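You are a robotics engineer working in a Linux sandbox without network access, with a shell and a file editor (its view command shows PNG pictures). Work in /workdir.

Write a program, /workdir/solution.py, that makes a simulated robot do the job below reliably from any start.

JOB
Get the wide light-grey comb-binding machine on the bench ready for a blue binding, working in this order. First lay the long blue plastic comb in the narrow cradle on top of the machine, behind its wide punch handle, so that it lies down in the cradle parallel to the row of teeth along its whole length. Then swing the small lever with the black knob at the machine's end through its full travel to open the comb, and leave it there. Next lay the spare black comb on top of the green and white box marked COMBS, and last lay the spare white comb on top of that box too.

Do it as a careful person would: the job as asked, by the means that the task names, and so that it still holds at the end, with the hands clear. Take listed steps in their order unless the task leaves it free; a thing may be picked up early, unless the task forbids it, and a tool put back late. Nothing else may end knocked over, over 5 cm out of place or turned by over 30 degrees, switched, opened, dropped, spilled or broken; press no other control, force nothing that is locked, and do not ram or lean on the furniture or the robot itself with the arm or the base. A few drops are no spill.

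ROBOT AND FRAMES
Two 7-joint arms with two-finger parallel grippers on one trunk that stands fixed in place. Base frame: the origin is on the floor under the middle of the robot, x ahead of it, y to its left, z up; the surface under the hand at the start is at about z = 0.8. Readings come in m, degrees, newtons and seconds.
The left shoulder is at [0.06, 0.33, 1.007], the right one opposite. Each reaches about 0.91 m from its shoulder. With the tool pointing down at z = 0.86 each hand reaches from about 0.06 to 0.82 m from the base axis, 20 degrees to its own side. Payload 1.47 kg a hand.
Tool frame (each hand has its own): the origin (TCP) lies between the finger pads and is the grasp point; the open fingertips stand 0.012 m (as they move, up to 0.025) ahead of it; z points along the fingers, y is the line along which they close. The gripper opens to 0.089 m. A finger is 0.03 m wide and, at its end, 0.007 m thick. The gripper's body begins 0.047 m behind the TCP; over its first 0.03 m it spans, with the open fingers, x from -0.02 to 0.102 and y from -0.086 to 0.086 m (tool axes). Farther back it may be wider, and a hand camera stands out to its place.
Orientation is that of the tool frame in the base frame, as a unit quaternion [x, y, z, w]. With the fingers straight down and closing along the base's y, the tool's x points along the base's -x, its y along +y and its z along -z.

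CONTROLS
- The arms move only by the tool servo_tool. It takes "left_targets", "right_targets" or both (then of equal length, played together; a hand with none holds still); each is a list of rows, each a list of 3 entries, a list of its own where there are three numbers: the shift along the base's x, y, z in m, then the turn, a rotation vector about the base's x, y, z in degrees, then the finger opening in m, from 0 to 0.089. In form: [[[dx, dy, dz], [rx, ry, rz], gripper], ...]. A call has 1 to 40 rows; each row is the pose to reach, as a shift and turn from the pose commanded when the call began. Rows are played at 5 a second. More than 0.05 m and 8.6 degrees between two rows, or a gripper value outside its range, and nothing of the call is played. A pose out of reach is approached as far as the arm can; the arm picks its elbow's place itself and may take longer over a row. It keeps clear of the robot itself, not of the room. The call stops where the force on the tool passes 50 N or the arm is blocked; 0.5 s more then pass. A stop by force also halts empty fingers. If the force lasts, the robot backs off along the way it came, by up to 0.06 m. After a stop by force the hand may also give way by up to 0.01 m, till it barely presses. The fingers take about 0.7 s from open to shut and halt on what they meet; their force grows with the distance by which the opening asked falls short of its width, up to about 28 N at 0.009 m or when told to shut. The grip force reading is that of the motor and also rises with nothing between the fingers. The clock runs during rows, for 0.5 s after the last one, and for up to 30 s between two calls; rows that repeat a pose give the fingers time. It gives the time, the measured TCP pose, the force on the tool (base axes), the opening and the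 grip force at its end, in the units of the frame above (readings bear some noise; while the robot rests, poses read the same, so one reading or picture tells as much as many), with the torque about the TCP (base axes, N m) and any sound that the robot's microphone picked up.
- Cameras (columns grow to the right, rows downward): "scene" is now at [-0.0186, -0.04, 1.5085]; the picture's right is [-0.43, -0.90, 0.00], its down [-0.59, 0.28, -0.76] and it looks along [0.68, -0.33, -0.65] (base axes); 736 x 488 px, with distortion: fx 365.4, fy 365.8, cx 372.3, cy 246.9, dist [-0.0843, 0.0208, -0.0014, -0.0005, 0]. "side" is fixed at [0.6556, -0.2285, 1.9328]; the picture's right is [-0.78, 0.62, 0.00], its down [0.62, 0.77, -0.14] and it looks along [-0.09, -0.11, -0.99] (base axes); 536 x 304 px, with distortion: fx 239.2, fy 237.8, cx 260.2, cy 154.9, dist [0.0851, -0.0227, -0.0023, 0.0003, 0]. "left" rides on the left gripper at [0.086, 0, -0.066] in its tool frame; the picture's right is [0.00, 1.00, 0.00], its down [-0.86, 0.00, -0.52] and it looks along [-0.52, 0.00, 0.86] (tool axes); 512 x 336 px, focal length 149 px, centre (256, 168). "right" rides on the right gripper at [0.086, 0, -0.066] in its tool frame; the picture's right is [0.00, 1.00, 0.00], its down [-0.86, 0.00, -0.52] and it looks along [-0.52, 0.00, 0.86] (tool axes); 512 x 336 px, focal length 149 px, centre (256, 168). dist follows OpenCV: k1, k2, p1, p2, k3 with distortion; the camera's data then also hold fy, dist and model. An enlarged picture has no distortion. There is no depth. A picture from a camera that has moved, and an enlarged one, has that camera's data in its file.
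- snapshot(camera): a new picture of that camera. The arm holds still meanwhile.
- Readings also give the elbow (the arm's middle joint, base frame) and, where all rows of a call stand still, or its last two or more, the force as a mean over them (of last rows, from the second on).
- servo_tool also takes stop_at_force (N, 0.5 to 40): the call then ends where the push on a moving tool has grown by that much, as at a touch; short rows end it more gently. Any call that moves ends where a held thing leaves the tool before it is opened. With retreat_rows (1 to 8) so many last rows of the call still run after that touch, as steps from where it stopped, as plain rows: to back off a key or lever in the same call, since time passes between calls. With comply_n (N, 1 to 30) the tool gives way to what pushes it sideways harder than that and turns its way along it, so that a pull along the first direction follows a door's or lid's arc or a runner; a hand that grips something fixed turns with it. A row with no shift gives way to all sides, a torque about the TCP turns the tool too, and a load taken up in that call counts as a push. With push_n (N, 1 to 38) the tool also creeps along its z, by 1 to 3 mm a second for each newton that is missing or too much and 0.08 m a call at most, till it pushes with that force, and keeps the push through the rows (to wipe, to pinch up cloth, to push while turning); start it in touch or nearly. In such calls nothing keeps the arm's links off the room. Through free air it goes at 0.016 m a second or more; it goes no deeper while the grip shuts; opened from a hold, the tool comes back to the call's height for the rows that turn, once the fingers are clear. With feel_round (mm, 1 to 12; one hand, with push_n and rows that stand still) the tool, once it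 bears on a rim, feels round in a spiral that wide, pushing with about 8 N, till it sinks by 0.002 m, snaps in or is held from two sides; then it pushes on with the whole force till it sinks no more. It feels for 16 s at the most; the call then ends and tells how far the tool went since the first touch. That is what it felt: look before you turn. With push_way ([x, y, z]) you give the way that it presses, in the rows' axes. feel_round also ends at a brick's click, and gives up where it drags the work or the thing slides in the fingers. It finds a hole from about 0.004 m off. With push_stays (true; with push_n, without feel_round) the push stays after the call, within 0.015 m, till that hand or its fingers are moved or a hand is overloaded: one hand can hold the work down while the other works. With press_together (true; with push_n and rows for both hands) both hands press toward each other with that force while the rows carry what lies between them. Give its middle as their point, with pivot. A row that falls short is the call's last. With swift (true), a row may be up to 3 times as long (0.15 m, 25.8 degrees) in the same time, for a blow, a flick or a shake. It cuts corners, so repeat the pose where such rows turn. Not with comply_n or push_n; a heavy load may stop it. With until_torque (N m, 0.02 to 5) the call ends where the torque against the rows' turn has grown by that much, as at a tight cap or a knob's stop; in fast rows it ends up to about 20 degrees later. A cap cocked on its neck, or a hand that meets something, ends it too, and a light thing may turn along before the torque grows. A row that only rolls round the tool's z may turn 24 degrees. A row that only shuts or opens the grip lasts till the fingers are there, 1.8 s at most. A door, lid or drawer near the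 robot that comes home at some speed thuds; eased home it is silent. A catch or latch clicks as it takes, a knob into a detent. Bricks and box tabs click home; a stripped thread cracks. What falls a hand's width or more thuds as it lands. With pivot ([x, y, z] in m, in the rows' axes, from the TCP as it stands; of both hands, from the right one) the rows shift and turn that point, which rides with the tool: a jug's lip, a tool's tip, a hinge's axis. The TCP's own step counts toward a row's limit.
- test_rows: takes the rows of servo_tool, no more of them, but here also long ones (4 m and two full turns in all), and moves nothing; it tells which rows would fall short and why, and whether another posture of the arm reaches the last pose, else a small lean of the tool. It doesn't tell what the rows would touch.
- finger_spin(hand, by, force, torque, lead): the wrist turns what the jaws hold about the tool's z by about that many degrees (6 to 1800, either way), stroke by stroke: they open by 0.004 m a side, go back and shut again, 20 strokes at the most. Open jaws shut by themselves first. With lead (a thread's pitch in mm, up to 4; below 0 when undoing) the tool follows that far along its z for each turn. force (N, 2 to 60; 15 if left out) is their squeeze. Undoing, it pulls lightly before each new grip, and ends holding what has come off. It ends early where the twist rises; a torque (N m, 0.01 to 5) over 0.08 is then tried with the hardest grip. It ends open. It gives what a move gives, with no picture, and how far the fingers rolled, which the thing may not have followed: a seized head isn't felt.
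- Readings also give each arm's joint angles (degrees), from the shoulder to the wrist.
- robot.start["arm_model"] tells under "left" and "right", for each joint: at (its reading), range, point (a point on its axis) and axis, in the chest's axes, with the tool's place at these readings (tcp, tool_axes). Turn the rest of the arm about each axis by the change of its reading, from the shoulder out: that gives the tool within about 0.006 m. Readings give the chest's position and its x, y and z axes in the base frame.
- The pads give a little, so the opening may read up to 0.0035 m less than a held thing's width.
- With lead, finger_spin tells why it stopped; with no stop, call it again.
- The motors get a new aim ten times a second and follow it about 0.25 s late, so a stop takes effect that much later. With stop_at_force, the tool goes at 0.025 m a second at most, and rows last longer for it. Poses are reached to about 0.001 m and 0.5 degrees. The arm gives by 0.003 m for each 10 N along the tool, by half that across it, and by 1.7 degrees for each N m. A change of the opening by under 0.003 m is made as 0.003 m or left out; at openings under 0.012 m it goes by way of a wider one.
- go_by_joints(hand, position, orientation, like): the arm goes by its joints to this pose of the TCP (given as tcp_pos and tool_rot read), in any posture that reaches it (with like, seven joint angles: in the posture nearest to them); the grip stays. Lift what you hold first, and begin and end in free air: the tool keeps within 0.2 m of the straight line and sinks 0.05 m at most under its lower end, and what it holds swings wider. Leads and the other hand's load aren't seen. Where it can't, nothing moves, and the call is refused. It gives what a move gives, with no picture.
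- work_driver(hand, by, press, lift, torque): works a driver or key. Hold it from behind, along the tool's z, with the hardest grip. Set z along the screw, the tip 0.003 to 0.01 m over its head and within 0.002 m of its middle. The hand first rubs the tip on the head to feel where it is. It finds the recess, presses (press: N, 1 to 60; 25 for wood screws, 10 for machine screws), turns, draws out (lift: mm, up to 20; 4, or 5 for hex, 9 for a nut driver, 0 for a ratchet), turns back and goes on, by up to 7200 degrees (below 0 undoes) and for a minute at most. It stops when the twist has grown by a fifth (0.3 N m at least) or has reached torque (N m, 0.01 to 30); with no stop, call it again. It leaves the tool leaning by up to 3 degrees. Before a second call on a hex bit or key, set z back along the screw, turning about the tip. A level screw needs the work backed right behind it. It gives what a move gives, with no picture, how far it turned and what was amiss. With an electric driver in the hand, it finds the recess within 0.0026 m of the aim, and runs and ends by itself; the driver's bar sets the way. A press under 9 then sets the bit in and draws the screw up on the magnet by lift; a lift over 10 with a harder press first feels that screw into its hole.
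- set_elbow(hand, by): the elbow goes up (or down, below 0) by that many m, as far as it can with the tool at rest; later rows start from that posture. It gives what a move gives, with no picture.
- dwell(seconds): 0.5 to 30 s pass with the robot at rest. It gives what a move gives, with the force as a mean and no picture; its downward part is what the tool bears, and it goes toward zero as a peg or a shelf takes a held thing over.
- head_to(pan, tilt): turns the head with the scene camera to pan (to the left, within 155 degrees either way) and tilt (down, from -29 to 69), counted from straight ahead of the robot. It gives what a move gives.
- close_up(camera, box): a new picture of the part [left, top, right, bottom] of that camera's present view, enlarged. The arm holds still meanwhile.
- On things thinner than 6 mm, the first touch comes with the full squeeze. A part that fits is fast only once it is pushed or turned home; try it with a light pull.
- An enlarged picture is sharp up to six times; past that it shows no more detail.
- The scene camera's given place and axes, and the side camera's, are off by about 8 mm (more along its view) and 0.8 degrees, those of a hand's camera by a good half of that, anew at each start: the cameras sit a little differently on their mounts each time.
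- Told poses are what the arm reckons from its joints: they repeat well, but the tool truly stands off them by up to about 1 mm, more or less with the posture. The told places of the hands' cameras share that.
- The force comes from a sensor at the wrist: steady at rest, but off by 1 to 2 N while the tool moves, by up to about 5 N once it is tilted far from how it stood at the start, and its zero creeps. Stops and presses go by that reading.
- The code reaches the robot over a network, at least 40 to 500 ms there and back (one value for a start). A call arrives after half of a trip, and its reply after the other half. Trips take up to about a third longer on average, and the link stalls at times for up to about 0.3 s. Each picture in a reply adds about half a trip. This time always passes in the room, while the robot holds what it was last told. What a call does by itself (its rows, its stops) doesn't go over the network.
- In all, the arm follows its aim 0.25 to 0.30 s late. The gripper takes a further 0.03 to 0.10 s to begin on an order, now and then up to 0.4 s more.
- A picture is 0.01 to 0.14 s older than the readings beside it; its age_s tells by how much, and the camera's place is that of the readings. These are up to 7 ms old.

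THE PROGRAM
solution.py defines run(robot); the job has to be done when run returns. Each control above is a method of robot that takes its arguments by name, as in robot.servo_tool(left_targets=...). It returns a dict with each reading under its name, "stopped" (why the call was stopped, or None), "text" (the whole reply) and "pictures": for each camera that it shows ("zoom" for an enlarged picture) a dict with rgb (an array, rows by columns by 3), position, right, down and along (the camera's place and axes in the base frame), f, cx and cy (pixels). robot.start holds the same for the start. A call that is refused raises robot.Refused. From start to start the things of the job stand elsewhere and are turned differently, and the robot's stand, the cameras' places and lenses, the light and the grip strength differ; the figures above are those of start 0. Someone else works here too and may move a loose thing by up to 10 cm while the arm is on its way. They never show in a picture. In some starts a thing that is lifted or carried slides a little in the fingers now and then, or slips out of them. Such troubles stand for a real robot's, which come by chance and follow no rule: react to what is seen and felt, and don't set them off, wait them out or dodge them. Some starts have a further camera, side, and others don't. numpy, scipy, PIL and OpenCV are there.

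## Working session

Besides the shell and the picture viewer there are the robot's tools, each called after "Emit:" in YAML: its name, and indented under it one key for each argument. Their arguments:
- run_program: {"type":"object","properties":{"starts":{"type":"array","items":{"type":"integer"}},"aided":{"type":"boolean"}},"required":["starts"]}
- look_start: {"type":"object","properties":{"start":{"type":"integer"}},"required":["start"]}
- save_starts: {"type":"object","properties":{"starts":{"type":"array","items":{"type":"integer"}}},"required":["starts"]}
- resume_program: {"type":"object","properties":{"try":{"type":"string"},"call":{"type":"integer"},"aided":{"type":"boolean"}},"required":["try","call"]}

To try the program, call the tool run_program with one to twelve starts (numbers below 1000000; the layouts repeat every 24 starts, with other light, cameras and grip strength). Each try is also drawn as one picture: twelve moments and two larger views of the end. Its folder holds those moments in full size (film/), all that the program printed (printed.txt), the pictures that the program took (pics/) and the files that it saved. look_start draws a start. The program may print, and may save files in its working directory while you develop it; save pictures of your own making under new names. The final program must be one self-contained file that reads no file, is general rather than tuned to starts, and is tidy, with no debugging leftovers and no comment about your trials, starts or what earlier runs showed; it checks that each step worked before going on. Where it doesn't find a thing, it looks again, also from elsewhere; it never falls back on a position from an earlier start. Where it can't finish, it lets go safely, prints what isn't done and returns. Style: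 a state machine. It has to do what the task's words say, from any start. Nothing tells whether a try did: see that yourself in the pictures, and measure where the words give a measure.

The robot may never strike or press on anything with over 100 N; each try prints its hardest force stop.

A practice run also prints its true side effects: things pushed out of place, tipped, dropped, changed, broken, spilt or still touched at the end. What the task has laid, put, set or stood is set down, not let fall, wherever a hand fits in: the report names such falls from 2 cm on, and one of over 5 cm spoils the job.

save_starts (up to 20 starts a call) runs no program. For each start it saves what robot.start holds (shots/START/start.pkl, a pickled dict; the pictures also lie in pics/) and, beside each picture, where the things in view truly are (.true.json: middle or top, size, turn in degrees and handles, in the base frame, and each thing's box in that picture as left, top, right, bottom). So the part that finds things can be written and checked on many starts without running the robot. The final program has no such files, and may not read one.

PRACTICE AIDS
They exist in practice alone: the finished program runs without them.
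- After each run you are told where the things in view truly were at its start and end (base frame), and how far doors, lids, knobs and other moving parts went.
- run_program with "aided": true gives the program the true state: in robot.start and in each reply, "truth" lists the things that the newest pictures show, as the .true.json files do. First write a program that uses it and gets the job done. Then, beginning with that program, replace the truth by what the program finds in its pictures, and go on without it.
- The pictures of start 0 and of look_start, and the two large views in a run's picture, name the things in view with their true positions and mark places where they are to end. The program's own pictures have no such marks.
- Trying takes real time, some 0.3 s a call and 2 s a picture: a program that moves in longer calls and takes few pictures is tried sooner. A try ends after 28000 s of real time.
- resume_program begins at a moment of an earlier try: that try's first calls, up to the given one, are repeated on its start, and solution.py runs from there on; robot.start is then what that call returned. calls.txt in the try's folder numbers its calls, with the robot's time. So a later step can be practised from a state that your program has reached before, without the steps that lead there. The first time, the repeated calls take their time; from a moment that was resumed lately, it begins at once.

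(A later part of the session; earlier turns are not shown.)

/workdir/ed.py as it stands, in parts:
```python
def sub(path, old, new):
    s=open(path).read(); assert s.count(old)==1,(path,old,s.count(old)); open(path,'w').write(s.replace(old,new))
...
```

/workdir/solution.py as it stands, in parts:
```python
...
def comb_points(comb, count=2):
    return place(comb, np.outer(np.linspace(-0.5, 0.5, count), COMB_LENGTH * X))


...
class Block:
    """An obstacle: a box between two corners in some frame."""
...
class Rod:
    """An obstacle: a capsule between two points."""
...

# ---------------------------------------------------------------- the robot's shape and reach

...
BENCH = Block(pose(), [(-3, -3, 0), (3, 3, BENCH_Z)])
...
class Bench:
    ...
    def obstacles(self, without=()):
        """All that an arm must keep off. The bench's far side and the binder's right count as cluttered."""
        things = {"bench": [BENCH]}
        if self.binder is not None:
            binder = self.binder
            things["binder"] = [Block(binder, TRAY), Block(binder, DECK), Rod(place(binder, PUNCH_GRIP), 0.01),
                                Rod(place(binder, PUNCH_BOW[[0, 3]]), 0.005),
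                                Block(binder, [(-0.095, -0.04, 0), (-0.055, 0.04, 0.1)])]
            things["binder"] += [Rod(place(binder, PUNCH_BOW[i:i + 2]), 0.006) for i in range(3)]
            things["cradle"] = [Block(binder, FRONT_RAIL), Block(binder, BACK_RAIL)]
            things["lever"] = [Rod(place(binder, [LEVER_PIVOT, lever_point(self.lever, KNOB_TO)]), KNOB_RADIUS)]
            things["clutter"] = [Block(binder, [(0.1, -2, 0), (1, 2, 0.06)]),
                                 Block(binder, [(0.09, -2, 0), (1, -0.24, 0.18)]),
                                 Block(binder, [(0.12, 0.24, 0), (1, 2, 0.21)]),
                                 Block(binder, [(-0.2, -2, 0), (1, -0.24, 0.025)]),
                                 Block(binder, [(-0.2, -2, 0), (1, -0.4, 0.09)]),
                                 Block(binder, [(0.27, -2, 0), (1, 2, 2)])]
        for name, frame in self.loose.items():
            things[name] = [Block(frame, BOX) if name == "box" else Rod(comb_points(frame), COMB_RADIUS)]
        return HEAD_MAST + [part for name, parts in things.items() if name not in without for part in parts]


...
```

```bash
cd /workdir; cat src/d_find.py
```

```text
# ---------------------------------------------------------------- finding things

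def finger_outline(opening):
    tip, features = fingertip(opening), []
    for side in (1, -1):
        face = opening / 2 + 0.00025
        edges = [((0.016, face + 0.003, tip - 0.0008), (0.016, face + 0.006, tip - 0.0008)),
                 ((0.016, face + 0.0066, tip - 0.002), (0.016, face + 0.0066, tip - 0.009)),
                 ((0.011, face, tip + 0.0005), (-0.011, face, tip + 0.0005)),
                 ((-0.0145, face, tip - 0.006), (-0.0145, face, tip - 0.033))]
        features += [(DARK_INSIDE, *np.multiply([*edge, (0, face + 0.004, tip - 0.02)], [1, side, 1])) for edge in edges]
    return Outline(features, 0.006)


def crosswise(kind, depth, height, half_length, radius=0.0):
    return kind, (depth, -half_length, height), (depth, half_length, height), radius


BINDER_OUTLINE = Outline([
    crosswise(STEP, 0.03, 0.071, 0.165), crosswise(STEP, -0.1395, 0.071, 0.165), crosswise(STEP, -0.261, 0.0175, 0.17),
    crosswise(BRIGHT_BAR, 0.0101, 0.088, 0.14, 0.0015), crosswise(BRIGHT_BAR, -0.0101, 0.093, 0.14, 0.0015),
    crosswise(BRIGHT_BAR, -0.075, 0.092, 0.15, 0.004), (DARK_BAR, *PUNCH_GRIP, 0.009),
    *[(STEP, (-0.13, side, 0.071), (0.02, side, 0.071), 0) for side in (0.1795, -0.1795)],
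    *[(STEP, (-0.25, side, 0.0175), (-0.16, side, 0.0175), 0) for side in (0.18, -0.18)]], 0.04)
BOX_CORNERS = BOX_SIZE / 2 * [(1, 1, 1), (-1, 1, 1), (-1, -1, 1), (1, -1, 1), (1, 1, 1)]
BOX_OUTLINE = Outline([(STEP, a, b, 0) for a, b in zip(BOX_CORNERS, BOX_CORNERS[1:])], 0.03)


def box_filter(image, rows, columns):
    """Local means, NaN wherever the window holds a hidden pixel."""
    return cv2.sepFilter2D(image, -1, np.full(columns, 1 / columns), np.full(rows, 1 / rows))


def over_flanks(strips, distance):
    """By how much each row exceeds the higher of the rows this far off on its two sides."""
    return strips - np.fmax(np.roll(strips, distance, -2), np.roll(strips, -distance, -2))


def in_line(first, second, within):
    """Whether two frames of a long thing overlap on about the same line."""
    ends = local(first, comb_points(second))
    return np.abs(ends[:, 1]).max() < within and abs(ends[:, 0].mean()) < 0.2


def scan(view, shade, middle, radius, step, yaws, rate, count):
    """The likeliest frames of a pattern in the level plane through a point.

    shade turns log colours into one value; rate scores an image of these that has the pattern's x to its right.
    """
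    half = int(radius / step)
    ticks = np.arange(-half, half + 1) * step
    grid = np.stack(np.broadcast_arrays(ticks, ticks[:, None], 0), -1)
    image, peaks = shade(view.sample(middle + grid)).astype(np.float32), []
    for yaw in yaws:
        rotation = cv2.getRotationMatrix2D((half, half), np.degrees(yaw), 1)
        scores = rate(cv2.warpAffine(image, rotation, image.shape, borderValue=np.nan)).astype(np.float32)
        tops = np.argwhere((scores > 0) & (scores == cv2.dilate(scores, np.ones((9, 25)))))
        peaks += [(scores[row, column], level_pose(middle + turn(yaw * Z) @ grid[row, column], yaw))
                  for row, column in tops[np.argsort(-scores[tuple(tops.T)])[:count]]]
    frames = []
    for _, frame in sorted(peaks, key=lambda peak: -peak[0]):
        if len(frames) < count and not any(in_line(frame, other, 0.028) for other in frames):
            frames.append(frame)
    return frames


def grip_guesses(view):
    """Frames of binders that face the robot, one for each dark bar that may be the punch handle's grip."""
    def rate(image):
        ridge = np.nan_to_num(np.clip(over_flanks(box_filter(image, 3, 3), 3), 0, 0.7), nan=0.2)
        return 2 * box_filter(ridge, 1, 31) * 31 / 47 - box_filter(ridge, 1, 47) - 0.2

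    grip = PUNCH_GRIP.mean(0)
    bars = scan(view, lambda logs: -logs.mean(-1), (BENCH_Z + grip[2]) * Z, 1.0, 0.0065, np.radians(range(0, 180, 5)), rate, 8)
    frames = [bar @ level_pose((0, 0, 0), side * np.pi / 2) @ pose(-grip) for bar in bars for side in (1, -1)]
    return [frame for frame in frames if local(frame, np.zeros(3))[0] < BENCH_FRONT]


def spot_binder(views, least_votes):
    """The binder on which views from afar agree best, or None if they speak too little for any."""
    def refit(view, frame, reach):
        return BINDER_OUTLINE.fit(view, frame, (reach, 0.015, 0.008), [0.02, 0.02, 0.008, 0.01, 0.01, 0.05],
                                  frame @ pose(PUNCH_GRIP.mean(0)))

    def vote(fit):
        return max(fit.seen * (fit.support - 0.45), 0)

    fits = sorted((refit(view, frame, 0.03) for view in views for frame in grip_guesses(view)), key=vote)
    frames = [upright(fit.frame, BENCH_Z) for fit in fits[-6:]]
    votes = [sum(vote(refit(view, frame, 0.025)) for view in views) for frame in frames]
    DBG.append(('votes', *votes))
    return frames[np.argmax(votes)] if max(votes, default=0) > least_votes else None


def upright(frame, height):
    """A frame set level at this height."""
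    return level_pose((*frame[:2, 3], height), yaw_of(frame))


def fit_binder(view, binder, reaches, freedom):
    fit = BINDER_OUTLINE.fit(view, binder, reaches, freedom, binder @ pose(DECK_Z * Z))
    return fit._replace(frame=upright(fit.frame @ pose(DECK_Z * Z), BENCH_Z))


def grip_offset(view, binder):
    """How far sideways the punch handle's black grip is seen between its steel ends, or None."""
    shifts, offsets = np.arange(-70, 71) / 1000, np.arange(2, 25) / 1000

    def grey(sides):
        points = PUNCH_GRIP.mean(0) + (shifts[:, None] + sides)[..., None] * Y
        return seen_mean(view.sample(place(binder, points)).mean(-1), 1)

    steps = sum(np.nan_to_num(grey(end + np.sign(end) * offsets) - grey(end - np.sign(end) * offsets))
                for end in PUNCH_GRIP[:, 1])
    DBG.append(('grip', steps.max(), shifts[np.argmax(steps)] * 1000))
    return shifts[np.argmax(steps)] if steps.max() > 1.2 else None


def find_binder(view, guess):
    """The binder near a rough guess, seen from above, or None. Its two rails look alike, so it is tried thrice."""
    fits = []
    for shift in (0, 0.02, -0.02):
        rough = fit_binder(view, guess @ pose(shift * X), (0.03, 0.015, 0.008), [0.02, 0.02, 0.001, 0.003, 0.003, 0.05])
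        side = grip_offset(view, rough.frame)
        if side is not None:
            fits.append(fit_binder(view, rough.frame @ pose(side * Y), (0.015, 0.008, 0.004, 0.003),
                                   [0.01, 0.003, 0.001, 0.003, 0.003, 0.03]))
    for fit in sorted(fits, key=lambda fit: -fit.support):
        side = grip_offset(view, fit.frame)
        DBG.append(('binder', fit.support, fit.seen))
        if fit.support > 0.6 and fit.seen > 0.5 and side is not None and abs(side) < 0.008:
            return fit.frame
    return None


def track_binder(view, binder):
    """The binder's place refined in a view from close over its cradle, or None if it is not there."""
    fit = fit_binder(view, binder, (0.005, 0.003, 0.002), [0.002, 0.001, 0.0007, 0.002, 0.002, 0.003])
    DBG.append(('track binder', fit.support, fit.seen))
    return fit.frame if fit.support > 0.5 else None


def find_lever(view, binder):
    """The lever's angle, by its black knob, or None."""
    angles = np.radians(np.arange(-8, 80, 0.5))
    radii = np.linspace(KNOB_FROM + 0.004, KNOB_TO - 0.004, 6)
    axes = place(binder, [[lever_point(angle, radius) for radius in radii] for angle in angles])
    sides = KNOB_RADIUS * unit(np.cross(axes - view.camera[:3, 3], axes[:, -1:] - axes[:, :1]))
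    rows = [seen_mean(view.sample(axes + part * sides).max(-1), 1) for part in (-1.35, 1.35, -0.7, 0, 0.7)]
    darkness = ndimage.gaussian_filter1d(np.nan_to_num(np.min(rows[:2], 0) - np.mean(rows[2:], 0)), 2)
    DBG.append(('lever', darkness.max()))
    return angles[np.argmax(darkness)] if darkness.max() > 0.45 else None


def greenness(logs):
    return np.clip((logs[..., 1] - np.maximum(logs[..., 0], logs[..., 2]) - 0.1) / 0.25, 0, 1)


# The box's top is a green field, but for a white band along the side of its -y.
GREEN_FIELD = Block(pose(0.012 * Y), [(-BOX_SIZE[0] / 2, -0.048, -1), (BOX_SIZE[0] / 2, 0.048, 1)])
BOX_STEP = 0.004
BOX_GRID = np.stack(np.broadcast_arrays(np.arange(-41, 42) * BOX_STEP, np.arange(-14, 21)[:, None] * BOX_STEP,
                                        BOX_SIZE[2] / 2), -1)
FIELD_RIM = np.abs(GREEN_FIELD.distance(BOX_GRID) + 0.009) < 0.008
FIELD_BORDER = np.abs(GREEN_FIELD.distance(BOX_GRID) - 0.009) < 0.008


def field_contrast(view, box):
    """By how much the rim of the box's field is greener than what borders on it, as far as they show."""
    green = greenness(view.sample(place(box, BOX_GRID)))
    return seen_mean(green[FIELD_RIM], 0, 0.05) - seen_mean(green[FIELD_BORDER], 0, 0.05)


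def find_box(view, middle, radius):
    """The box within about a radius of a point, or None."""
    pattern = (FIELD_RIM / FIELD_RIM.sum() - FIELD_BORDER / FIELD_BORDER.sum()).astype(np.float32)

    def rate(image):
        return cv2.filter2D(np.nan_to_num(image - 0.5), -1, pattern, borderType=cv2.BORDER_CONSTANT)

    top, found = np.array([*middle[:2], BENCH_Z + BOX_SIZE[2]]), []
    for field in scan(view, greenness, top, radius + 0.17, BOX_STEP, np.radians(range(0, 180, 3)), rate, 2):
        for flip in (0, np.pi):
            guess = field @ level_pose(-BOX_SIZE[2] / 2 * Z, flip) @ np.linalg.inv(GREEN_FIELD.frame)
            fit = BOX_OUTLINE.fit(view, guess, (0.01, 0.005), [0.005, 0.005, 0.001, 0, 0, 0.03])
            box = upright(fit.frame, BENCH_Z + BOX_SIZE[2] / 2)
            contrast = field_contrast(view, box)
            DBG.append(('box', fit.support, fit.seen, contrast))
            if fit.support > 0.6 and fit.seen > 0.75 and contrast > 0.5:
                found.append((fit.support + contrast, box))
    return max(found, key=lambda entry: entry[0])[1] if found else None


RING_STEPS = 6
COMB_STEP = RING_PITCH / RING_STEPS
COMB_STEPS = 2 * round(COMB_LENGTH / COMB_STEP / 2) + 1
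RING_WAVE = np.exp(2j * np.pi * (np.arange(COMB_STEPS) - COMB_STEPS // 2) / RING_STEPS)
LYING_HEIGHTS = BENCH_Z + COMB_RADIUS + np.array([0, TRAY_Z, 0.04, BOX_SIZE[2], DECK_Z, RAIL_Z])
Sighting = collections.namedtuple("Sighting", "comb fit shown rings")


def comb_likeness(image, shade):
    """How much each pixel looks like a part of a comb that runs along the rows, from 0 to 1."""
    strips = box_filter(image, 3, 1)
    body = box_filter(np.maximum(image, np.maximum(np.roll(image, 1, 0), np.roll(image, -1, 0))), 1, RING_STEPS + 1)
    plain = box_filter(strips, 1, RING_STEPS + 1)
    standing_out = body - plain + over_flanks(plain, 5)
    gate = np.clip(np.minimum(body - shade.level, standing_out - shade.contrast) / 0.35, 0, 1)
    wave = RING_WAVE[:2 * RING_STEPS] / RING_STEPS
    swing = np.hypot(*(cv2.filter2D(strips, -1, part[None]) for part in (wave.real, wave.imag)))
    swing -= np.fmin(np.roll(swing, 5, 0), np.roll(swing, -5, 0))
    return gate * (1 - shade.rings + shade.rings * np.nan_to_num(np.clip(swing, 0, None) / (np.abs(swing) + 0.05)))


def comb_strip(view, comb, length, width):
    """Log colours and points round a comb, as the camera faces them: rows across it, columns along it."""
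    side = unit(np.cross(comb[:3, 3] - view.camera[:3, 3], comb[:3, 0]))
    along, across = (np.arange(-count, count + 1) * COMB_STEP for count in (length, width))
    points = comb[:3, 3] + along[:, None] * comb[:3, 0] + across[:, None, None] * side
    return view.sample(points), points


def on_plane(view, points, heights):
    """Where the camera's rays through points reach these heights."""
    rays = points - view.camera[:3, 3]
    return view.camera[:3, 3] + rays * ((heights - view.camera[2, 3]) / rays[:, 2])[:, None]


def align_comb(view, comb, shade):
    """Shifts and turns a comb's axis, at its height, onto the middle of what looks like a comb beside it."""
    for _ in range(2):
        logs, points = comb_strip(view, comb, COMB_STEPS // 2, 12)
        likeness = ndimage.gaussian_filter1d(np.nan_to_num(comb_likeness(shade.of(logs), shade)), 1.2, axis=0)
        ends = np.array(list(itertools.product(np.arange(8, 16.1, 0.25), repeat=2)))
        rows = np.linspace(ends[:, 0], ends[:, 1], COMB_STEPS, axis=1)
        scores = ndimage.map_coordinates(likeness, [rows, np.broadcast_to(np.arange(COMB_STEPS), rows.shape)], order=2)
        best = ends[np.argmax(scores.mean(1) - 1e-4 * np.sum((ends - 12) ** 2, 1))] - 12
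        axis = points[12, [0, -1]]
        first, last = on_plane(view, axis + np.outer(best, points[13, 0] - points[12, 0]), axis[:, 2])
        comb = lying_pose((first + last) / 2, last - first)
    return comb


def slide_comb(view, comb, shade, reach):
    """The best sighting of a comb that may be shifted along its axis by up to this reach."""
    margin = round(reach / COMB_STEP)
    logs, points = comb_strip(view, comb, COMB_STEPS // 2 + margin, 7)
    likeness = comb_likeness(shade.of(logs), shade)[7]
    weights = np.where(np.isfinite(likeness), squareness(view, comb, points[7]), 0) / COMB_STEPS
    shown, like = (np.convolve(weights * np.nan_to_num(values), np.ones(COMB_STEPS), "valid") for values in (1, likeness))
    rings = np.max([np.abs(np.correlate(weights * ripple(logs[row:row + 3, :, 1]), RING_WAVE, "valid"))
                    for row in (4, 6, 8)], 0)
    shifts = np.arange(-margin, margin + 1) * COMB_STEP
    fits = like - 0.4 * shown + 0.2 * rings
    best = np.argmax(ndimage.gaussian_filter1d(fits, 1.5, mode="nearest") - 0.15 * np.abs(shifts))
    return Sighting(comb @ pose(shifts[best] * X), fits[best], shown[best], rings[best] / max(shown[best], 0.01))


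def squareness(view, comb, points):
    """1 where the camera looks square at a comb, 0 where it looks along it."""
    return 1 - (unit(points - view.camera[:3, 3]) @ comb[:3, 0]) ** 2


def ripple(rows):
    """What varies from ring to ring along some rows, scaled to about 1."""
    values = rows.mean(0, keepdims=True)
    return np.nan_to_num(np.tanh((values - box_filter(values, 1, RING_STEPS + 1))[0] / 0.06) / 0.6)


def ring_offset(view, comb, shade):
    """How far along a comb's axis, by under half their pitch, the rings nearest to the camera stand off."""
    logs, points = comb_strip(view, comb, COMB_STEPS // 2, 1)
    weights = np.isfinite(logs).all((0, 2)) * squareness(view, comb, points[1]) ** 6
    wave = np.sum(weights * ripple(shade.of(logs)) * RING_WAVE) / max(weights.sum(), 2 * RING_STEPS)
    DBG.append(('wave', abs(wave)))
    return np.angle(wave) / (2 * np.pi) * RING_PITCH if abs(wave) > 0.5 else 0.0


def track_comb(view, comb, shade):
    """The comb's place refined in a view from close by, or None if it is not there."""
    line = align_comb(view, comb, shade)
    sighting = slide_comb(view, line, shade, 0.07)
    DBG.append(('track', sighting.fit, sighting.shown, apart(sighting.comb, line) * 100, apart(line, comb) * 100))
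    if sighting.fit > 0.35 * max(sighting.shown, 0.15) and apart(sighting.comb, line) < 0.025 and apart(line, comb) < 0.01:
        return line @ pose(ring_offset(view, line, shade) * X)
    return None


def paleness(view, comb):
    """By how much a comb's row of rings gets brighter than the darker of its sides: a white one does, even in shade."""
    grey = comb_strip(view, comb, COMB_STEPS // 2, 9)[0][..., 1]
    swings = np.nan_to_num(grey - box_filter(grey, 1, RING_STEPS + 1)) @ RING_WAVE
    row = 5 + np.argmax(np.abs(swings[5:14]))
    peaks = ndimage.maximum_filter1d(np.nan_to_num(grey[row]), RING_STEPS + 1)
    over = (peaks - np.fmin(grey[row - 5], grey[row + 5]))[np.isfinite(grey[row])]
    return np.nanmedian(over) if np.isfinite(over).any() else 0.0


def blackness(view, comb):
    """How dark a comb's rings get, less its paleness: shadows and the gaps of a white comb are never so dark."""
    grey = comb_strip(view, comb, COMB_STEPS // 2, 2)[0].max(-1).min(0)
    troughs = ndimage.minimum_filter1d(np.nan_to_num(grey, nan=np.inf), RING_STEPS + 1)[np.isfinite(grey)]
    return np.log(46) - np.median(troughs) - paleness(view, comb) if len(troughs) else -1.0


# For each comb: a value of log colours that is high on it, the least such value, the least by which it exceeds
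# what lies to both its sides, how much its rings count beside that, and a test that is above 0 for its colour.
Shade = collections.namedtuple("Shade", "of level contrast rings tone")
SHADES = {"blue": Shade(lambda logs: logs[..., 2] - logs[..., 0], 0.3, 0.2, 0, lambda view, comb: 0),
          "black": Shade(lambda logs: -logs.max(-1), -np.log(125), 0.15, 0.3, blackness),
          "white": Shade(lambda logs: logs.min(-1), np.log(85), -0.8, 1, paleness)}


def find_comb(view, shade, middle, radius, oddness, least_shown, last_seen):
    """The comb of this shade within about a radius of a point, or None.

    oddness rates the ways in which it may rest. On the line where it was last seen, less evidence will do.
    """
    def rate(image):
        return box_filter(np.nan_to_num(comb_likeness(image, shade) - 0.3), 1, COMB_STEPS)

    def at_heights(ends, heights):
        first, last = on_plane(view, ends, np.array(heights))
        return slide_comb(view, lying_pose((first + last) / 2, last - first), shade, 0.1)

    found = []
    for line in scan(view, shade.of, middle, radius + 0.16, COMB_STEP, np.radians(range(0, 180, 2)), rate, 4):
        ends = comb_points(align_comb(view, line, shade))
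        comb, fit, shown, rings = max((at_heights(ends, heights) for heights in itertools.product(LYING_HEIGHTS, repeat=2)),
                                      key=lambda sighting: sighting.fit - oddness(sighting.comb))
        tone = shade.tone(view, comb)
        expected = last_seen is not None and in_line(last_seen, comb, 0.01)
        least_fit, least_tone = (0.3, -0.9) if expected else (0.42, -0.15)
        DBG.append(('comb', fit, shown, rings, tone))
        if shown > least_shown and fit > least_fit * shown and rings > 0.55 * shade.rings and tone > least_tone:
            found.append((fit - oddness(comb) + min(tone, 0.4) / 3 + shade.rings * min(rings, 0.7) + 0.3 * expected, comb))
    return max(found, key=lambda entry: entry[0])[1] if found else None


PALM = np.array([(x, y, -0.062, 0.018) for x in (-0.02, 0.02) for y in (-0.05, 0.05)])
CRADLE_SPHERES = np.array([(0, side, RAIL_Z, 0.016) for side in FRONT_RAIL[:, 1]])


class Eyes:
    """The cameras. The robot's own parts are blanked out of every view."""

    def __init__(self, rig):
        self.rig = rig
        self.first_views = {hand: (View(rig.robot.start["pictures"][hand]), rig.tool(hand)) for hand in HANDS}
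        self.mounts, self.mount_support = {hand: np.eye(4) for hand in HANDS}, {hand: 0.4 for hand in HANDS}

    def close_up(self, hand, points):
        """An enlarged picture from a hand's camera that takes in these points as far as it can."""
        view, tool = self.first_views[hand]
        size = np.array(view.logs.shape[1::-1])
        pixels = np.clip(view.project(place(tool, local(self.rig.tool(hand), points))), 0, size)
        half = size / 2 * np.clip(((np.ptp(pixels, axis=0) + 24) / size).max(), 0.25, 1)
        middle = np.clip((pixels.min(0) + pixels.max(0)) / 2, half, size - half)
        box = np.concatenate([middle - half, middle + half]).round().astype(int).tolist()
        return self.rig.robot.close_up(camera=hand, box=box)["pictures"]["zoom"]

    def calibrate(self, hand):
        """Finds how a hand's camera really sits from where it sees the open fingers, unless that is well known."""
        if self.mount_support[hand] > 0.7:
            return
        tool, outline = self.rig.tool(hand), finger_outline(self.rig.width(hand))
        view = View(self.close_up(hand, place(tool, 1.15 * outline.lasts)))
        fit = outline.fit(view, tool, (0.01, 0.006, 0.003, 0.0015, 0.001), [0.004] * 6, view.camera)
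        DBG.append(('mount', fit.support, fit.seen))
        if fit.support > self.mount_support[hand]:
            self.mounts[hand] = np.linalg.inv(fit.frame @ np.linalg.inv(tool) @ view.camera) @ view.camera
            self.mount_support[hand] = fit.support

    def view_of(self, camera, picture):
        rig = self.rig
        if camera in HANDS:
            fingers = np.split(finger_spheres(rig.width(camera)) + [0, 0, 0, 0.001], 2)
            return View(picture, self.mounts[camera]).without([*fingers, PALM], rig.tool(camera))
        view = View(picture)
        for hand, arm in rig.arms.items():
            links = np.column_stack([arm.link_spheres(arm.link_frames(rig.posture(hand)))[0], arm.spheres[:, 3]])
            view = view.without([links[arm.sphere_links == link] for link in set(arm.sphere_links)])
            view = view.without([hand_spheres(rig.width(hand))], rig.tool(hand))
        return view

    def look(self, hand, points):
        return self.view_of(hand, self.close_up(hand, points))

    def snapshot(self, camera):
        return self.view_of(camera, self.rig.robot.snapshot(camera=camera)["pictures"][camera])
```

```bash
cd /workdir; cat src/e_job.py
```

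```text
# ---------------------------------------------------------------- the job

STEPS = {"blue": "laying the blue comb in the cradle", "lever": "swinging the lever through its travel",
         "black": "laying the black comb on the box", "white": "laying the white comb on the box"}
LOOSE = ("box", "blue", "white", "black")
MOST_VISITS = 12
# Degrees by which the search for the binder is turned from where the head looks at the start.
SWEEPS = (0, -25, 25, -45, 45)
# The room asked for beside the fingers: another after each setback.
FINGER_ROOMS = (0.003, 0.005, 0.008, 0.0)
# Spots all round the binder, in its frame, over which a hand looks for loose things.
LOOKOUTS = [(-0.18, 0.36), (-0.25, 0), (-0.2, -0.35), (-0.2, 0.65), (-0.15, 0.2), (0.05, 0.35), (0.05, 0)]


def in_cradle(comb, binder):
    ends = local(binder, comb_points(comb)) - (DECK_Z + COMB_RADIUS) * Z
    return bool(np.all(np.abs(ends) < [0.011, BACK_RAIL[1, 1] + 0.012, 0.012]))


def on_box(comb, box):
    ends = local(box, comb_points(comb)) - (BOX_SIZE[2] / 2 + COMB_RADIUS) * Z
    return bool(np.all(np.abs(ends) < [BOX_SIZE[0] / 2 + 0.02, BOX_SIZE[1] / 2, 0.016]))


def round_about(points, radius):
    return (np.reshape(points, (-1, 1, 3)) + radius * np.array([X, Y, -X, -Y])).reshape(-1, 3)


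class Job:
    """The state machine. Each state is a method that returns the next state."""

    def __init__(self, robot):
        self.rig, self.bench = Rig(robot), Bench()
        self.eyes = Eyes(self.rig)
        self.bearing = np.radians(robot.start["head pan, tilt"][0])
        self.done, self.visits, self.setbacks = set(), collections.Counter(), collections.Counter()
        self.times_unmoved, self.binder_is_fresh = 0, False
        self.step = self.hand = self.grasp = self.held = self.laying = None

    def work(self):
        state = self.survey
        while state is not None:
            self.visits[self.step, state] += 1
            if self.visits[self.step, state] > MOST_VISITS:
                state = self.give_up
            try:
                state = state()
            except (Trouble, self.rig.robot.Refused) as trouble:
                print(f"{state.__name__}: {trouble}")
                self.setbacks[self.step] += 1
                state = {self.give_up: self.finish, self.finish: None}.get(state, self.recover)
        for step in STEPS:
            print("Done:" if step in self.done else "Not done:", STEPS[step])

    # -- moving

    def obstacles(self):
        return self.bench.obstacles([] if self.held is None else [self.step])

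    def go(self, posture, hand=None):
        hand = hand or self.hand
        self.rig.travel(hand, posture, self.obstacles() + [LOOSE_THINGS], self.held if hand == self.hand else None)

    def park(self, hand):
        self.go(parked_posture(self.rig.arms[hand], self.bearing), hand)

    def use(self, hand):
        """Makes this the working hand and parks the other out of its way."""
        if hand != self.hand:
            self.park(other_hand(hand))
            self.hand = hand

    def hand_costs(self):
        hands = HANDS if self.held is None else [self.hand]
        return {hand: 0.0 if hand == self.hand else 0.3 for hand in hands}

    def go_over(self, points, height, swings=range(0, 360, 45)):
        """Takes a hand to where its camera looks down at some points, turned from the bearing by one of the swings."""
        rig, yaws, choices = self.rig, self.bearing + np.radians(swings), []
        spheres = hand_spheres(FULL_OPENING if self.held is None else 2 * COMB_RADIUS, self.held)
        for hand, hand_cost in self.hand_costs().items():
            cost, posture = plan_vantage(rig.arms[hand], rig.posture(hand), points, height, yaws, spheres, self.obstacles())
            choices.append((cost + hand_cost, hand, posture))
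        cost, hand, posture = min(choices, key=lambda choice: choice[0])
        if not np.isfinite(cost):
            raise Trouble("there is no place to look from")
        self.use(hand)
        self.go(posture)
        if self.held is None and rig.opening[hand] != FULL_OPENING:
            rig.grip(hand, FULL_OPENING)
            rig.rest()

    def holding(self):
        return 0.006 < self.rig.width(self.hand) < 0.02

    def check_hold(self):
        if not self.holding():
            raise Trouble(f"the {self.step} comb is not in the fingers")

    def release(self):
        rig, hand = self.rig, self.hand
        rig.grip(hand, RELEASE_OPENING)
        self.bench.loose[self.step], self.held = rig.tool(hand) @ self.held, None
        rig.slide(hand, shifted(rig.tool(hand), HOVER * Z))

    # -- seeing

    def look(self, points):
        """The working hand's view of some points, without the comb that it holds."""
        view = self.eyes.look(self.hand, points)
        return view if self.held is None else view.without([comb_spheres(self.held, 0.009)], self.rig.tool(self.hand))

    def outline_of(self, name):
        frame = self.bench.loose[name]
        return place(frame, BOX_CORNERS[:4]) if name == "box" else comb_points(frame, 5) + COMB_RADIUS * Z

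    def search(self, view, name, middle, radius, least_shown=0.6):
        """Looks for a loose thing in a view, and notes and returns its frame, or returns None."""
        bench = self.bench
        others = [comb_spheres(frame) for other, frame in bench.loose.items() if other not in (name, "box")]
        if name == "box":
            found = find_box(view.without([comb for comb in others if comb[0, 2] > BENCH_Z + BOX_SIZE[2]]), middle, radius)
        else:
            view = view.without(others).without([] if name == "blue" else [CRADLE_SPHERES], bench.binder)
            found = find_comb(view, SHADES[name], middle, radius, bench.oddness, least_shown, bench.loose.get(name))
        if found is not None:
            bench.loose[name] = found
        return found

    def observe(self, name, least_shown=0.85):
        """Looks, from where the hand is, round a loose thing's last known place; returns how far it moved, or None."""
        before, view = self.bench.loose[name], self.look(round_about(self.outline_of(name), 0.1))
        found = self.search(view, name, before[:3, 3], 0.12, least_shown)
        return None if found is None else apart(found, before)

    def visit(self, name):
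        """Looks down at a loose thing until it is in the middle of the view; forgets it if it is not found."""
        for attempt in range(3):
            self.go_over(self.outline_of(name), 0.25)
            moved = self.observe(name, 0.6)
            if moved is None:
                del self.bench.loose[name]
                return False
            self.times_unmoved = self.times_unmoved + 1 if moved < 0.01 else 0
            if moved < 0.04:
                break
        return True

    def confirm(self, seen, name):
        """A thing missed from close by is looked for anew, unless looks from above keep finding it unmoved."""
        if not seen and self.times_unmoved < 3:
            raise Trouble(f"the {name} is not where it was")

    def track(self):
        """Checks, from close by, that the step's comb still lies where it did, and refines its place."""
        comb = self.bench.loose[self.step]
        seen = track_comb(self.look(round_about(comb_points(comb), 0.03)), comb, SHADES[self.step])
        self.confirm(seen is not None, f"{self.step} comb")
        if seen is not None:
            self.bench.loose[self.step] = seen

    def targets(self):
        return cradle_targets(self.bench.binder) if self.step == "blue" else box_targets(self.bench.loose["box"])

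    def is_placed(self, colour):
        loose = self.bench.loose
        return in_cradle(loose[colour], self.bench.binder) if colour == "blue" else on_box(loose[colour], loose["box"])

    # -- states that find things

    def survey(self):
        """Looks for the binder in the first pictures."""
        for hand in HANDS:
            self.eyes.calibrate(hand)
        views = [self.eyes.view_of(*entry) for entry in self.rig.robot.start["pictures"].items()]
        self.bench.binder = spot_binder(views, 0.7)
        return self.look_around if self.bench.binder is None else self.measure_binder

    def look_around(self):
        """Looks for the binder with the head and with a hand held high, in another direction each time."""
        pan, tilt = self.rig.robot.start["head pan, tilt"]
        pan += SWEEPS[(self.visits[self.step, self.look_around] - 1) % len(SWEEPS)]
        self.bearing = np.radians(pan)
        gaze = np.clip(0.7 / np.tan(np.radians(max(tilt, 20))), 0.5, 0.7)
        region = list(itertools.product((gaze - 0.08, gaze + 0.08), (-0.3, -0.15, 0.15, 0.3), [BENCH_Z + 0.2]))
        self.go_over(place(level_pose((0, 0, 0), self.bearing), region), 0.28)
        self.rig.call("head_to", pan=float(np.clip(pan, -150, 150)), tilt=45.0)
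        self.bench.binder = spot_binder([self.eyes.snapshot(camera) for camera in (self.hand, "scene")], 0.2)
        return self.look_around if self.bench.binder is None else self.measure_binder

    def measure_binder(self):
        bench = self.bench
        self.bearing = yaw_of(bench.binder)
        corners = place(bench.binder, list(itertools.product(TRAY[:, 0], TRAY[:, 1], [RAIL_Z])))
        corners = np.vstack([corners, place(bench.binder, PUNCH_BOW[1:3] + 0.01 * Z)])
        try:
            self.go_over(corners, 0.26, swings=(150, 180, 210))
        except Trouble:
            bench.binder = None
            raise
        if self.held is None:
            self.eyes.calibrate(self.hand)
        bench.binder = find_binder(self.look(round_about(corners, 0.04)), bench.binder)
        if bench.binder is None:
            return self.look_around
        self.binder_is_fresh = True
        return self.choose if self.held is None else self.carry

    def find_things(self):
        """Looks all round the binder for the loose things that are not known."""
        bench, rounds = self.bench, self.visits[self.step, self.find_things]
        for spot in LOOKOUTS:
            middle = place(bench.binder, (*spot, TRAY_Z))
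            self.go_over(round_about(middle + BOX_SIZE[2] * Z, 0.1), (0.33, 0.27, 0.21)[rounds % 3])
            view = self.look(round_about(middle, 0.3))
            for name in LOOSE:
                if name not in bench.loose:
                    self.search(view, name, middle, 0.22)
            if len(bench.loose) == len(LOOSE):
                return self.choose
        missing = [name for name in LOOSE if name not in bench.loose]
        print("Not found:", ", ".join(missing))
        if self.held is None:
            bench.loose = {name: frame for name, frame in bench.loose.items() if name in self.done | {"box"}}
        return self.find_things if rounds < MOST_VISITS / 2 else self.give_up

    def choose(self):
        """Goes on with the first step that is not done."""
        step = next((step for step in STEPS if step not in self.done), None)
        if step != self.step:
            self.step, self.times_unmoved = step, 0
        if self.bench.binder is None:
            return self.look_around
        if len(self.bench.loose) < len(LOOSE):
            return self.find_things
        if self.held is not None:
            return self.measure_binder if step == "blue" else self.locate_box
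        if step == "lever":
            return self.swing_lever if self.binder_is_fresh else self.measure_binder
        return self.review if step is None else self.locate

    def locate(self):
        """Looks at the step's comb and what is near it, to see whether it is laid or where to take it."""
        loose = self.bench.loose
        if not self.visit(self.step):
            return self.choose
        for name in LOOSE:
            if name != self.step and np.linalg.norm(loose[name][:3, 3] - loose[self.step][:3, 3]) < 0.32:
                self.observe(name)
        if not self.is_placed(self.step):
            return self.approach
        self.done.add(self.step)
        return self.choose

    def locate_box(self):
        """Looks for the box again, with a comb in the hand."""
        if not self.visit("box"):
            return self.choose
        if self.step == "white":
            self.observe("black")
        return self.carry

    # -- states that handle a comb

    def approach(self):
        """Brings the open fingers over the comb, in a grip from which it can be laid."""
        self.grasp = self.grasp_for(self.bench.loose[self.step])
        if self.grasp is None:
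            return self.make_room
        self.hover(PICK_OPENING)
        return self.take

    def grasp_for(self, comb):
        room = FINGER_ROOMS[self.setbacks[self.step] % len(FINGER_ROOMS)]
        return plan_grasp(self.rig.arms, comb, self.targets(), self.bench.obstacles([self.step]), self.hand_costs(), room)

    def hover(self, opening):
        self.use(self.grasp.hand)
        self.rig.grip(self.hand, opening)
        self.go(self.grasp.posture)
        self.track()

    def make_room(self):
        """Draws a comb that lies too close to something for the fingers out into the open."""
        rig, bench, comb = self.rig, self.bench, self.bench.loose[self.step]
        for shift in roomier_places(comb, bench.binder, bench.obstacles([self.step, "bench"]))[:12]:
            if self.grasp_for(shifted(comb, shift)) is not None:
                self.grasp = plan_drag(rig.arms, comb, shift, bench.obstacles([self.step]), self.hand_costs())
                if self.grasp is not None:
                    break
        else:
            raise Trouble(f"the {self.step} comb cannot be reached")
        self.drag(shift)
        return self.locate

    def drag(self, shift):
        rig, bench = self.rig, self.bench
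        self.hover(0)
        tool = bench.loose[self.step] @ self.grasp.grip
        short = rig.feel(self.hand, tool, tool[:3, 2], beyond=0.005)
        if short is None or short > 0.004:
            raise Trouble("the fingers did not come down on the comb")
        rig.slide(self.hand, shifted(rig.tool(self.hand), shift), step=0.003, push_n=3, push_way=[0, 0, -1])
        rig.slide(self.hand, backed_off(rig.tool(self.hand), HOVER))
        bench.loose[self.step] = shifted(bench.loose[self.step], shift)

    def take(self):
        """Feels for what the comb lies on, grips the comb just over that and lifts it."""
        rig, hand, comb = self.rig, self.hand, self.bench.loose[self.step]
        tool = comb @ self.grasp.grip
        short = rig.feel(hand, tool, tool[:3, 2])
        if short is not None and short > 0.002:
            raise Trouble("the fingers did not come down beside the comb")
        tool = backed_off(rig.tool(hand), GRIP_HEIGHT)
        rig.slide(hand, tool)
        rig.rest()
        self.track()
        rig.grip(hand, 0)
        self.check_hold()
        self.held = np.linalg.inv(self.grasp.grip)
        rig.slide(hand, shifted(tool, HOVER * Z))
        self.check_hold()
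        self.times_unmoved = 0
        return self.carry

    def carry(self):
        """Takes the comb over the place where it is to lie."""
        self.laying = plan_laying(self.rig.arms[self.hand], self.held, self.targets(), self.obstacles())
        if self.laying is None:
            return self.put_back
        self.go(self.laying.posture)
        self.check_hold()
        return self.aim if self.step == "blue" else self.lay

    def aim(self):
        """Measures, from close by, the cradle's place and how the comb has slid in the fingers."""
        rig, bench, target = self.rig, self.bench, self.laying.target
        view = self.eyes.look(self.hand, round_about(comb_points(target), 0.08))
        comb = rig.tool(self.hand) @ self.held
        self.held = self.held @ pose(ring_offset(view, comb, SHADES[self.step]) * X)
        binder = track_binder(view.without([comb_spheres(comb, 0.009)]), bench.binder)
        if binder is None:
            self.confirm(False, "cradle")
        else:
            target, bench.binder = binder @ np.linalg.inv(bench.binder) @ target, binder
        self.laying = self.laying._replace(target=target, tool=target @ np.linalg.inv(self.held))
        return self.lay

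    def lay(self):
        """Lowers the comb until it or the fingers touch, and lets it go."""
        short = self.rig.feel(self.hand, self.laying.tool, -Z, beyond=0.012)
        self.check_hold()
        if short is None or short > (0.006 if self.step == "blue" else 0.009):
            print("lay: the comb did not come down where it should")
            return self.recover if self.visits[self.step, self.lay] % 2 else self.put_back
        if self.step != "blue":
            self.confirm(field_contrast(self.look(self.outline_of("box")), self.bench.loose["box"]) > 0.5, "box")
        self.release()
        self.times_unmoved = 0
        return self.locate

    def put_back(self):
        """Sets the held comb down where it was taken from, or else under the hand."""
        rig, hand = self.rig, self.hand
        self.rise()
        laying = plan_laying(rig.arms[hand], self.held, [(0.0, self.bench.loose[self.step])], self.obstacles())
        if laying is not None:
            self.go(laying.posture)
        if laying is None or rig.feel(hand, laying.tool, -Z) is None:
            tool = rig.tool(hand)
            rig.slide(hand, shifted(tool, (BENCH_Z - tool[2, 3]) * Z), step=0.003, stop_at_force=4)
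        self.release()
        return self.locate

    # -- the lever

    def swing_lever(self):
        """Forks the knob loosely and takes it along its arc until the lever meets its stop."""
        rig, bench = self.rig, self.bench
        angles = np.linspace(bench.lever, LEVER_TRAVEL, 5)
        plan = plan_lever(rig.arms, bench.binder, angles, bench.obstacles(["lever"]), self.hand_costs())
        if plan is None:
            raise Trouble("the lever cannot be reached")
        hand, hold, posture = plan
        self.use(hand)
        rig.grip(hand, 0.04)
        self.go(posture)
        seen = self.lever_angle()
        if seen is not None and abs(seen - bench.lever) > np.radians(4):
            bench.lever = np.clip(seen, 0, LEVER_TRAVEL)
            return self.swing_lever
        self.binder_is_fresh = False
        if rig.slide(hand, lever_tool(bench.binder, bench.lever, *hold), step=0.01, stop_at_force=8):
            raise Trouble("the fingers did not get round the knob")
        rig.grip(hand, 0.028)
        arc = np.linspace(bench.lever, LEVER_TRAVEL + np.radians(12), 40)
        stopped = rig.follow(hand, [lever_tool(bench.binder, angle, *hold) for angle in arc], stop_at_force=12)
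        reached = min(arc, key=lambda angle: apart(lever_tool(bench.binder, angle, *hold), rig.tool(hand)))
        rig.grip(hand, 0.036)
        rig.slide(hand, backed_off(rig.tool(hand), HOVER), step=0.01)
        rig.rest()
        seen = self.lever_angle()
        bench.lever = np.clip(reached if seen is None else seen, 0, LEVER_TRAVEL)
        if stopped and bench.lever > LEVER_TRAVEL - np.radians(4):
            self.done.add("lever")
        return self.choose

    def lever_angle(self):
        binder = self.bench.binder
        arc = place(binder, [lever_point(angle, KNOB_TO) for angle in np.linspace(0, LEVER_TRAVEL, 5)])
        return find_lever(self.look(round_about(arc, 0.04)), binder)

    # -- states that recover and end

    def rise(self):
        """Draws the hand back from whatever it is close over."""
        tool = self.rig.tool(self.hand)
        if tool[2, 3] < BENCH_Z + RAIL_Z + HOVER:
            clear = backed_off(tool, HOVER) if self.held is None else shifted(tool, HOVER * Z)
            self.rig.slide(self.hand, clear, stop_at_force=10)

    def recover(self):
        """Notes a comb that slipped out, and gets the hand clear."""
        rig, hand = self.rig, self.hand
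        rig.rest()
        if hand is not None:
            if self.held is not None and not self.holding():
                self.bench.loose[self.step] = upright(rig.tool(hand) @ self.held, BENCH_Z + TRAY_Z)
                self.held = None
            if self.held is None and rig.opening[hand] < rig.width(hand) + 0.005 < FULL_OPENING:
                rig.grip(hand, max(rig.width(hand) + 0.005, RELEASE_OPENING))
            self.rise()
        return self.choose

    def review(self):
        """Looks the finished work over once more; what no longer holds is done again."""
        if self.visit("blue"):
            self.done -= {colour for colour in SHADES if not self.is_placed(colour)}
        return self.finish if len(self.done) == len(STEPS) and "blue" in self.bench.loose else self.choose

    def give_up(self):
        if self.held is not None and self.holding():
            self.put_back()
        return self.finish

    def finish(self):
        if self.hand is not None:
            self.rise()
            self.park(self.hand)


def run(robot):
    Job(robot).work()
```

```bash
cd /workdir; cat > mk_final.sh <<'EOF'
cat src/a_core.py src/b_plan.py src/c_rig.py src/d_see.py src/d_find.py src/e_job.py | grep -v 'DBG.append' > solution.py
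python3 -c "import solution"
EOF
sh mk_final.sh; wc solution.py; awk 'length>120{print FILENAME": "FNR": "length}' solution.py; head -30 src/a_core.py | head -5; python3 -m pyflakes solution.py; cat ed.py
```

```text
 1637  9566 81400 solution.py
solution.py: 240: 121
solution.py: 466: 121
solution.py: 476: 123
solution.py: 765: 124
solution.py: 768: 126
solution.py: 780: 126
solution.py: 813: 121
solution.py: 876: 127
solution.py: 1046: 122
solution.py: 1078: 123
solution.py: 1123: 124
solution.py: 1129: 123
solution.py: 1266: 124
solution.py: 1306: 123
solution.py: 1459: 122
import collections
import copy
import itertools

import cv2
def sub(path, old, new):
    s=open(path).read(); assert s.count(old)==1,(path,old,s.count(old)); open(path,'w').write(s.replace(old,new))
def cut(path, a, b, new):
    s=open(path).read(); i=s.index(a); j=s.index(b,i) if b else len(s); open(path,'w').write(s[:i]+new+s[j:])
A,B,C,D,F,J,W=['/workdir/src/'+n+'.py' for n in('a_core','b_plan','c_rig','d_see','d_find','e_job','dev_wrap')]
python3.13: No module named pyflakes
```

```bash
cd /workdir; cat > /tmp/e1.py <<'EOF'
from ed import *
sub(A, 'import collections\nimport copy', '''"""Gets a comb binder ready: blue comb into the cradle, lever open, then the black and the white comb onto their box.

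The binder, the box and the combs are found in the cameras' pictures. The last centimetres of every move towards
a thing go by touch, and the state machine at the end of this file looks at each result before it goes on.
"""
import collections
import copy''')
sub(A, '''# ---------------------------------------------------------------- the robot's shape and reach''', '''class Hollowed:
    """An obstacle less the room that some other shapes take up."""

    def __init__(self, whole, hollows):
        self.whole, self.hollows = whole, hollows

    def distance(self, points):
        return np.max([self.whole.distance(points), *(-hollow.distance(points) for hollow in self.hollows)], 0)


# ---------------------------------------------------------------- the robot's shape and reach''')
sub(B, '''        """All that an arm must keep off. The bench's far side and the binder's right count as cluttered."""
        things = {"bench": [BENCH]}
''', '''        """All that an arm must keep off, less some named things.

        The bench's far side and the binder's right count as cluttered, except low down round a comb to be reached.
        """
        things = {"bench": [BENCH]}
        access = [Rod(comb_points(frame), 0.1) for name, frame in self.loose.items() if name in without]
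''')
sub(B, '''[Block(binder, [(0.1, -2, 0), (1, 2, 0.06)]),
''', '''[Hollowed(Block(binder, [(0.1, -2, 0), (1, 2, 0.06)]), access),
                                 Hollowed(Block(binder, [(-0.2, -2, 0), (1, -0.24, 0.025)]), access),
''')
sub(B, '''                                 Block(binder, [(-0.2, -2, 0), (1, -0.24, 0.025)]),
''', '')
EOF
python3 /tmp/e1.py 2>&1 || PYTHONPATH=. python3 /tmp/e1.py; sh mk_final.sh; awk 'length>120{print FNR": "$0}' solution.py; cat t_mc.py; ls runs | tail -12
```

```text
255:             step = np.linalg.solve(rates @ rates.transpose(0, 2, 1) + 1e-4 * np.eye(6), rates @ error[..., None])[..., 0]
485:     """The easiest way to take a comb, with this room beside the fingers, so that it can be laid on a target, or None."""
495:         found += [Grasp(cost, hand, grip, posture) for cost, grip, posture in zip(costs, grips, postures) if cost < np.inf]
784:             return seen_mean(view.sample(spine[:, None] + ((offsets + shift)[..., None] * normals[:, None])[:, :, None]), 2)
787:             return (profile(at + blur / 2) + profile(at + 1.5 * blur) - profile(at - blur / 2) - profile(at - 1.5 * blur)) / 2
799:         return middles, normals, offsets[rows, peak] + fine * (offsets[:, 1] - offsets[:, 0]), np.where(hidden, np.nan, plain)
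832:         features += [(DARK_INSIDE, *np.multiply([*edge, (0, face + 0.004, tip - 0.02)], [1, side, 1])) for edge in edges]
895:     bars = scan(view, lambda logs: -logs.mean(-1), (BENCH_Z + grip[2]) * Z, 1.0, 0.0065, np.radians(range(0, 180, 5)), rate, 8)
1065:     shown, like = (np.convolve(weights * np.nan_to_num(values), np.ones(COMB_STEPS), "valid") for values in (1, likeness))
1097:     if sighting.fit > 0.35 * max(sighting.shown, 0.15) and apart(sighting.comb, line) < 0.025 and apart(line, comb) < 0.01:
1142:         comb, fit, shown, rings = max((at_heights(ends, heights) for heights in itertools.product(LYING_HEIGHTS, repeat=2)),
1148:             found.append((fit - oddness(comb) + min(tone, 0.4) / 3 + shade.rings * min(rings, 0.7) + 0.3 * expected, comb))
1285:             cost, posture = plan_vantage(rig.arms[hand], rig.posture(hand), points, height, yaws, spheres, self.obstacles())
1325:             found = find_box(view.without([comb for comb in others if comb[0, 2] > BENCH_Z + BOX_SIZE[2]]), middle, radius)
1478:         return plan_grasp(self.rig.arms, comb, self.targets(), self.bench.obstacles([self.step]), self.hand_costs(), room)
"""planning Monte Carlo over displaced combs: t_mc.py N seed part"""
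from rp import *
import json
N=int(sys.argv[1]);rng=np.random.default_rng(int(sys.argv[2])*2+int(sys.argv[3]))
def truth(s):
    o={}
    for p in glob.glob(f'shots/{s}/**/*.true.json',recursive=True):
        J=json.load(open(p));J=J if isinstance(J,list) else J.get('things',J)
        for t in J:
            if t['name']=='comb cradle': o['binder']=level_pose([*t['top'][:2],0.8],np.radians(t['yaw']+90))
            if t['name']=='comb box': o['box']=level_pose(t['centre'],np.radians(t['yaw']))
    return o
class Got(Exception): pass
def setup(s,step):
    st=pickle.load(open(f'shots/{s}/start.pkl','rb'));job=Job(types.SimpleNamespace(start=st));T=truth(s);B=job.bench.binder=T['binder'];job.bearing=yaw_of(B)
    L=job.bench.loose=dict(box=T['box'],blue=B@lying_pose([-0.32,0,0.006],Y),black=B@lying_pose([-0.13,0.24,0.006],X),white=B@lying_pose([-0.13,0.28,0.006],X))
    if step!='blue': L['blue']=B@lying_pose([0,0,0.081],Y);job.bench.lever=LEVER_TRAVEL
    if step=='white': L['black']=T['box']@pose((0,rng.choice([-1,1])*0.021,0.036))
    job.step=step;return job
if __name__=='__main__':
  cnt=collections.Counter()
  for n in range(N):
    s=int(rng.integers(24));step=['blue','black','white'][n%3];job=setup(s,step);b=job.bench;c0=b.loose[step]
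    obs=b.obstacles([step,'bench'])
    for _ in range(200):
        a=rng.uniform(0,7);sh=rng.uniform(0.03,0.1)*np.array([np.cos(a),np.sin(a),0]);c=shifted(c0,sh);P=comb_points(c,25)
        if min(o.distance(P).min() for o in obs)>COMB_RADIUS+0.002 and local(b.binder,c[:3,3])[0]>BENCH_FRONT+0.005: break
    b.loose[step]=c;job.setbacks[step]=1;t0=time.time()
    def hover(o): raise Got()
    job.hover=hover;res='fail'
    for tries in range(4):
        try:
            job.approach()
        except Got: res='grasp';break
        try: job.make_room()
        except Got: res='drag';break
        except Trouble: job.setbacks[step]+=1
    cnt[step,res,tries]+=1
    if res=='fail' or tries: print(s,step,(sh@b.binder[:3,:3]*1000).round(),res,tries,round(time.time()-t0),flush=True)
  print(sorted(cnt.items()))
016_start42
017_start15
017_start23
017_start41
017_start42
017_start46
018_start12
018_start13
018_start18
018_start2
018_start20
018_start5
```

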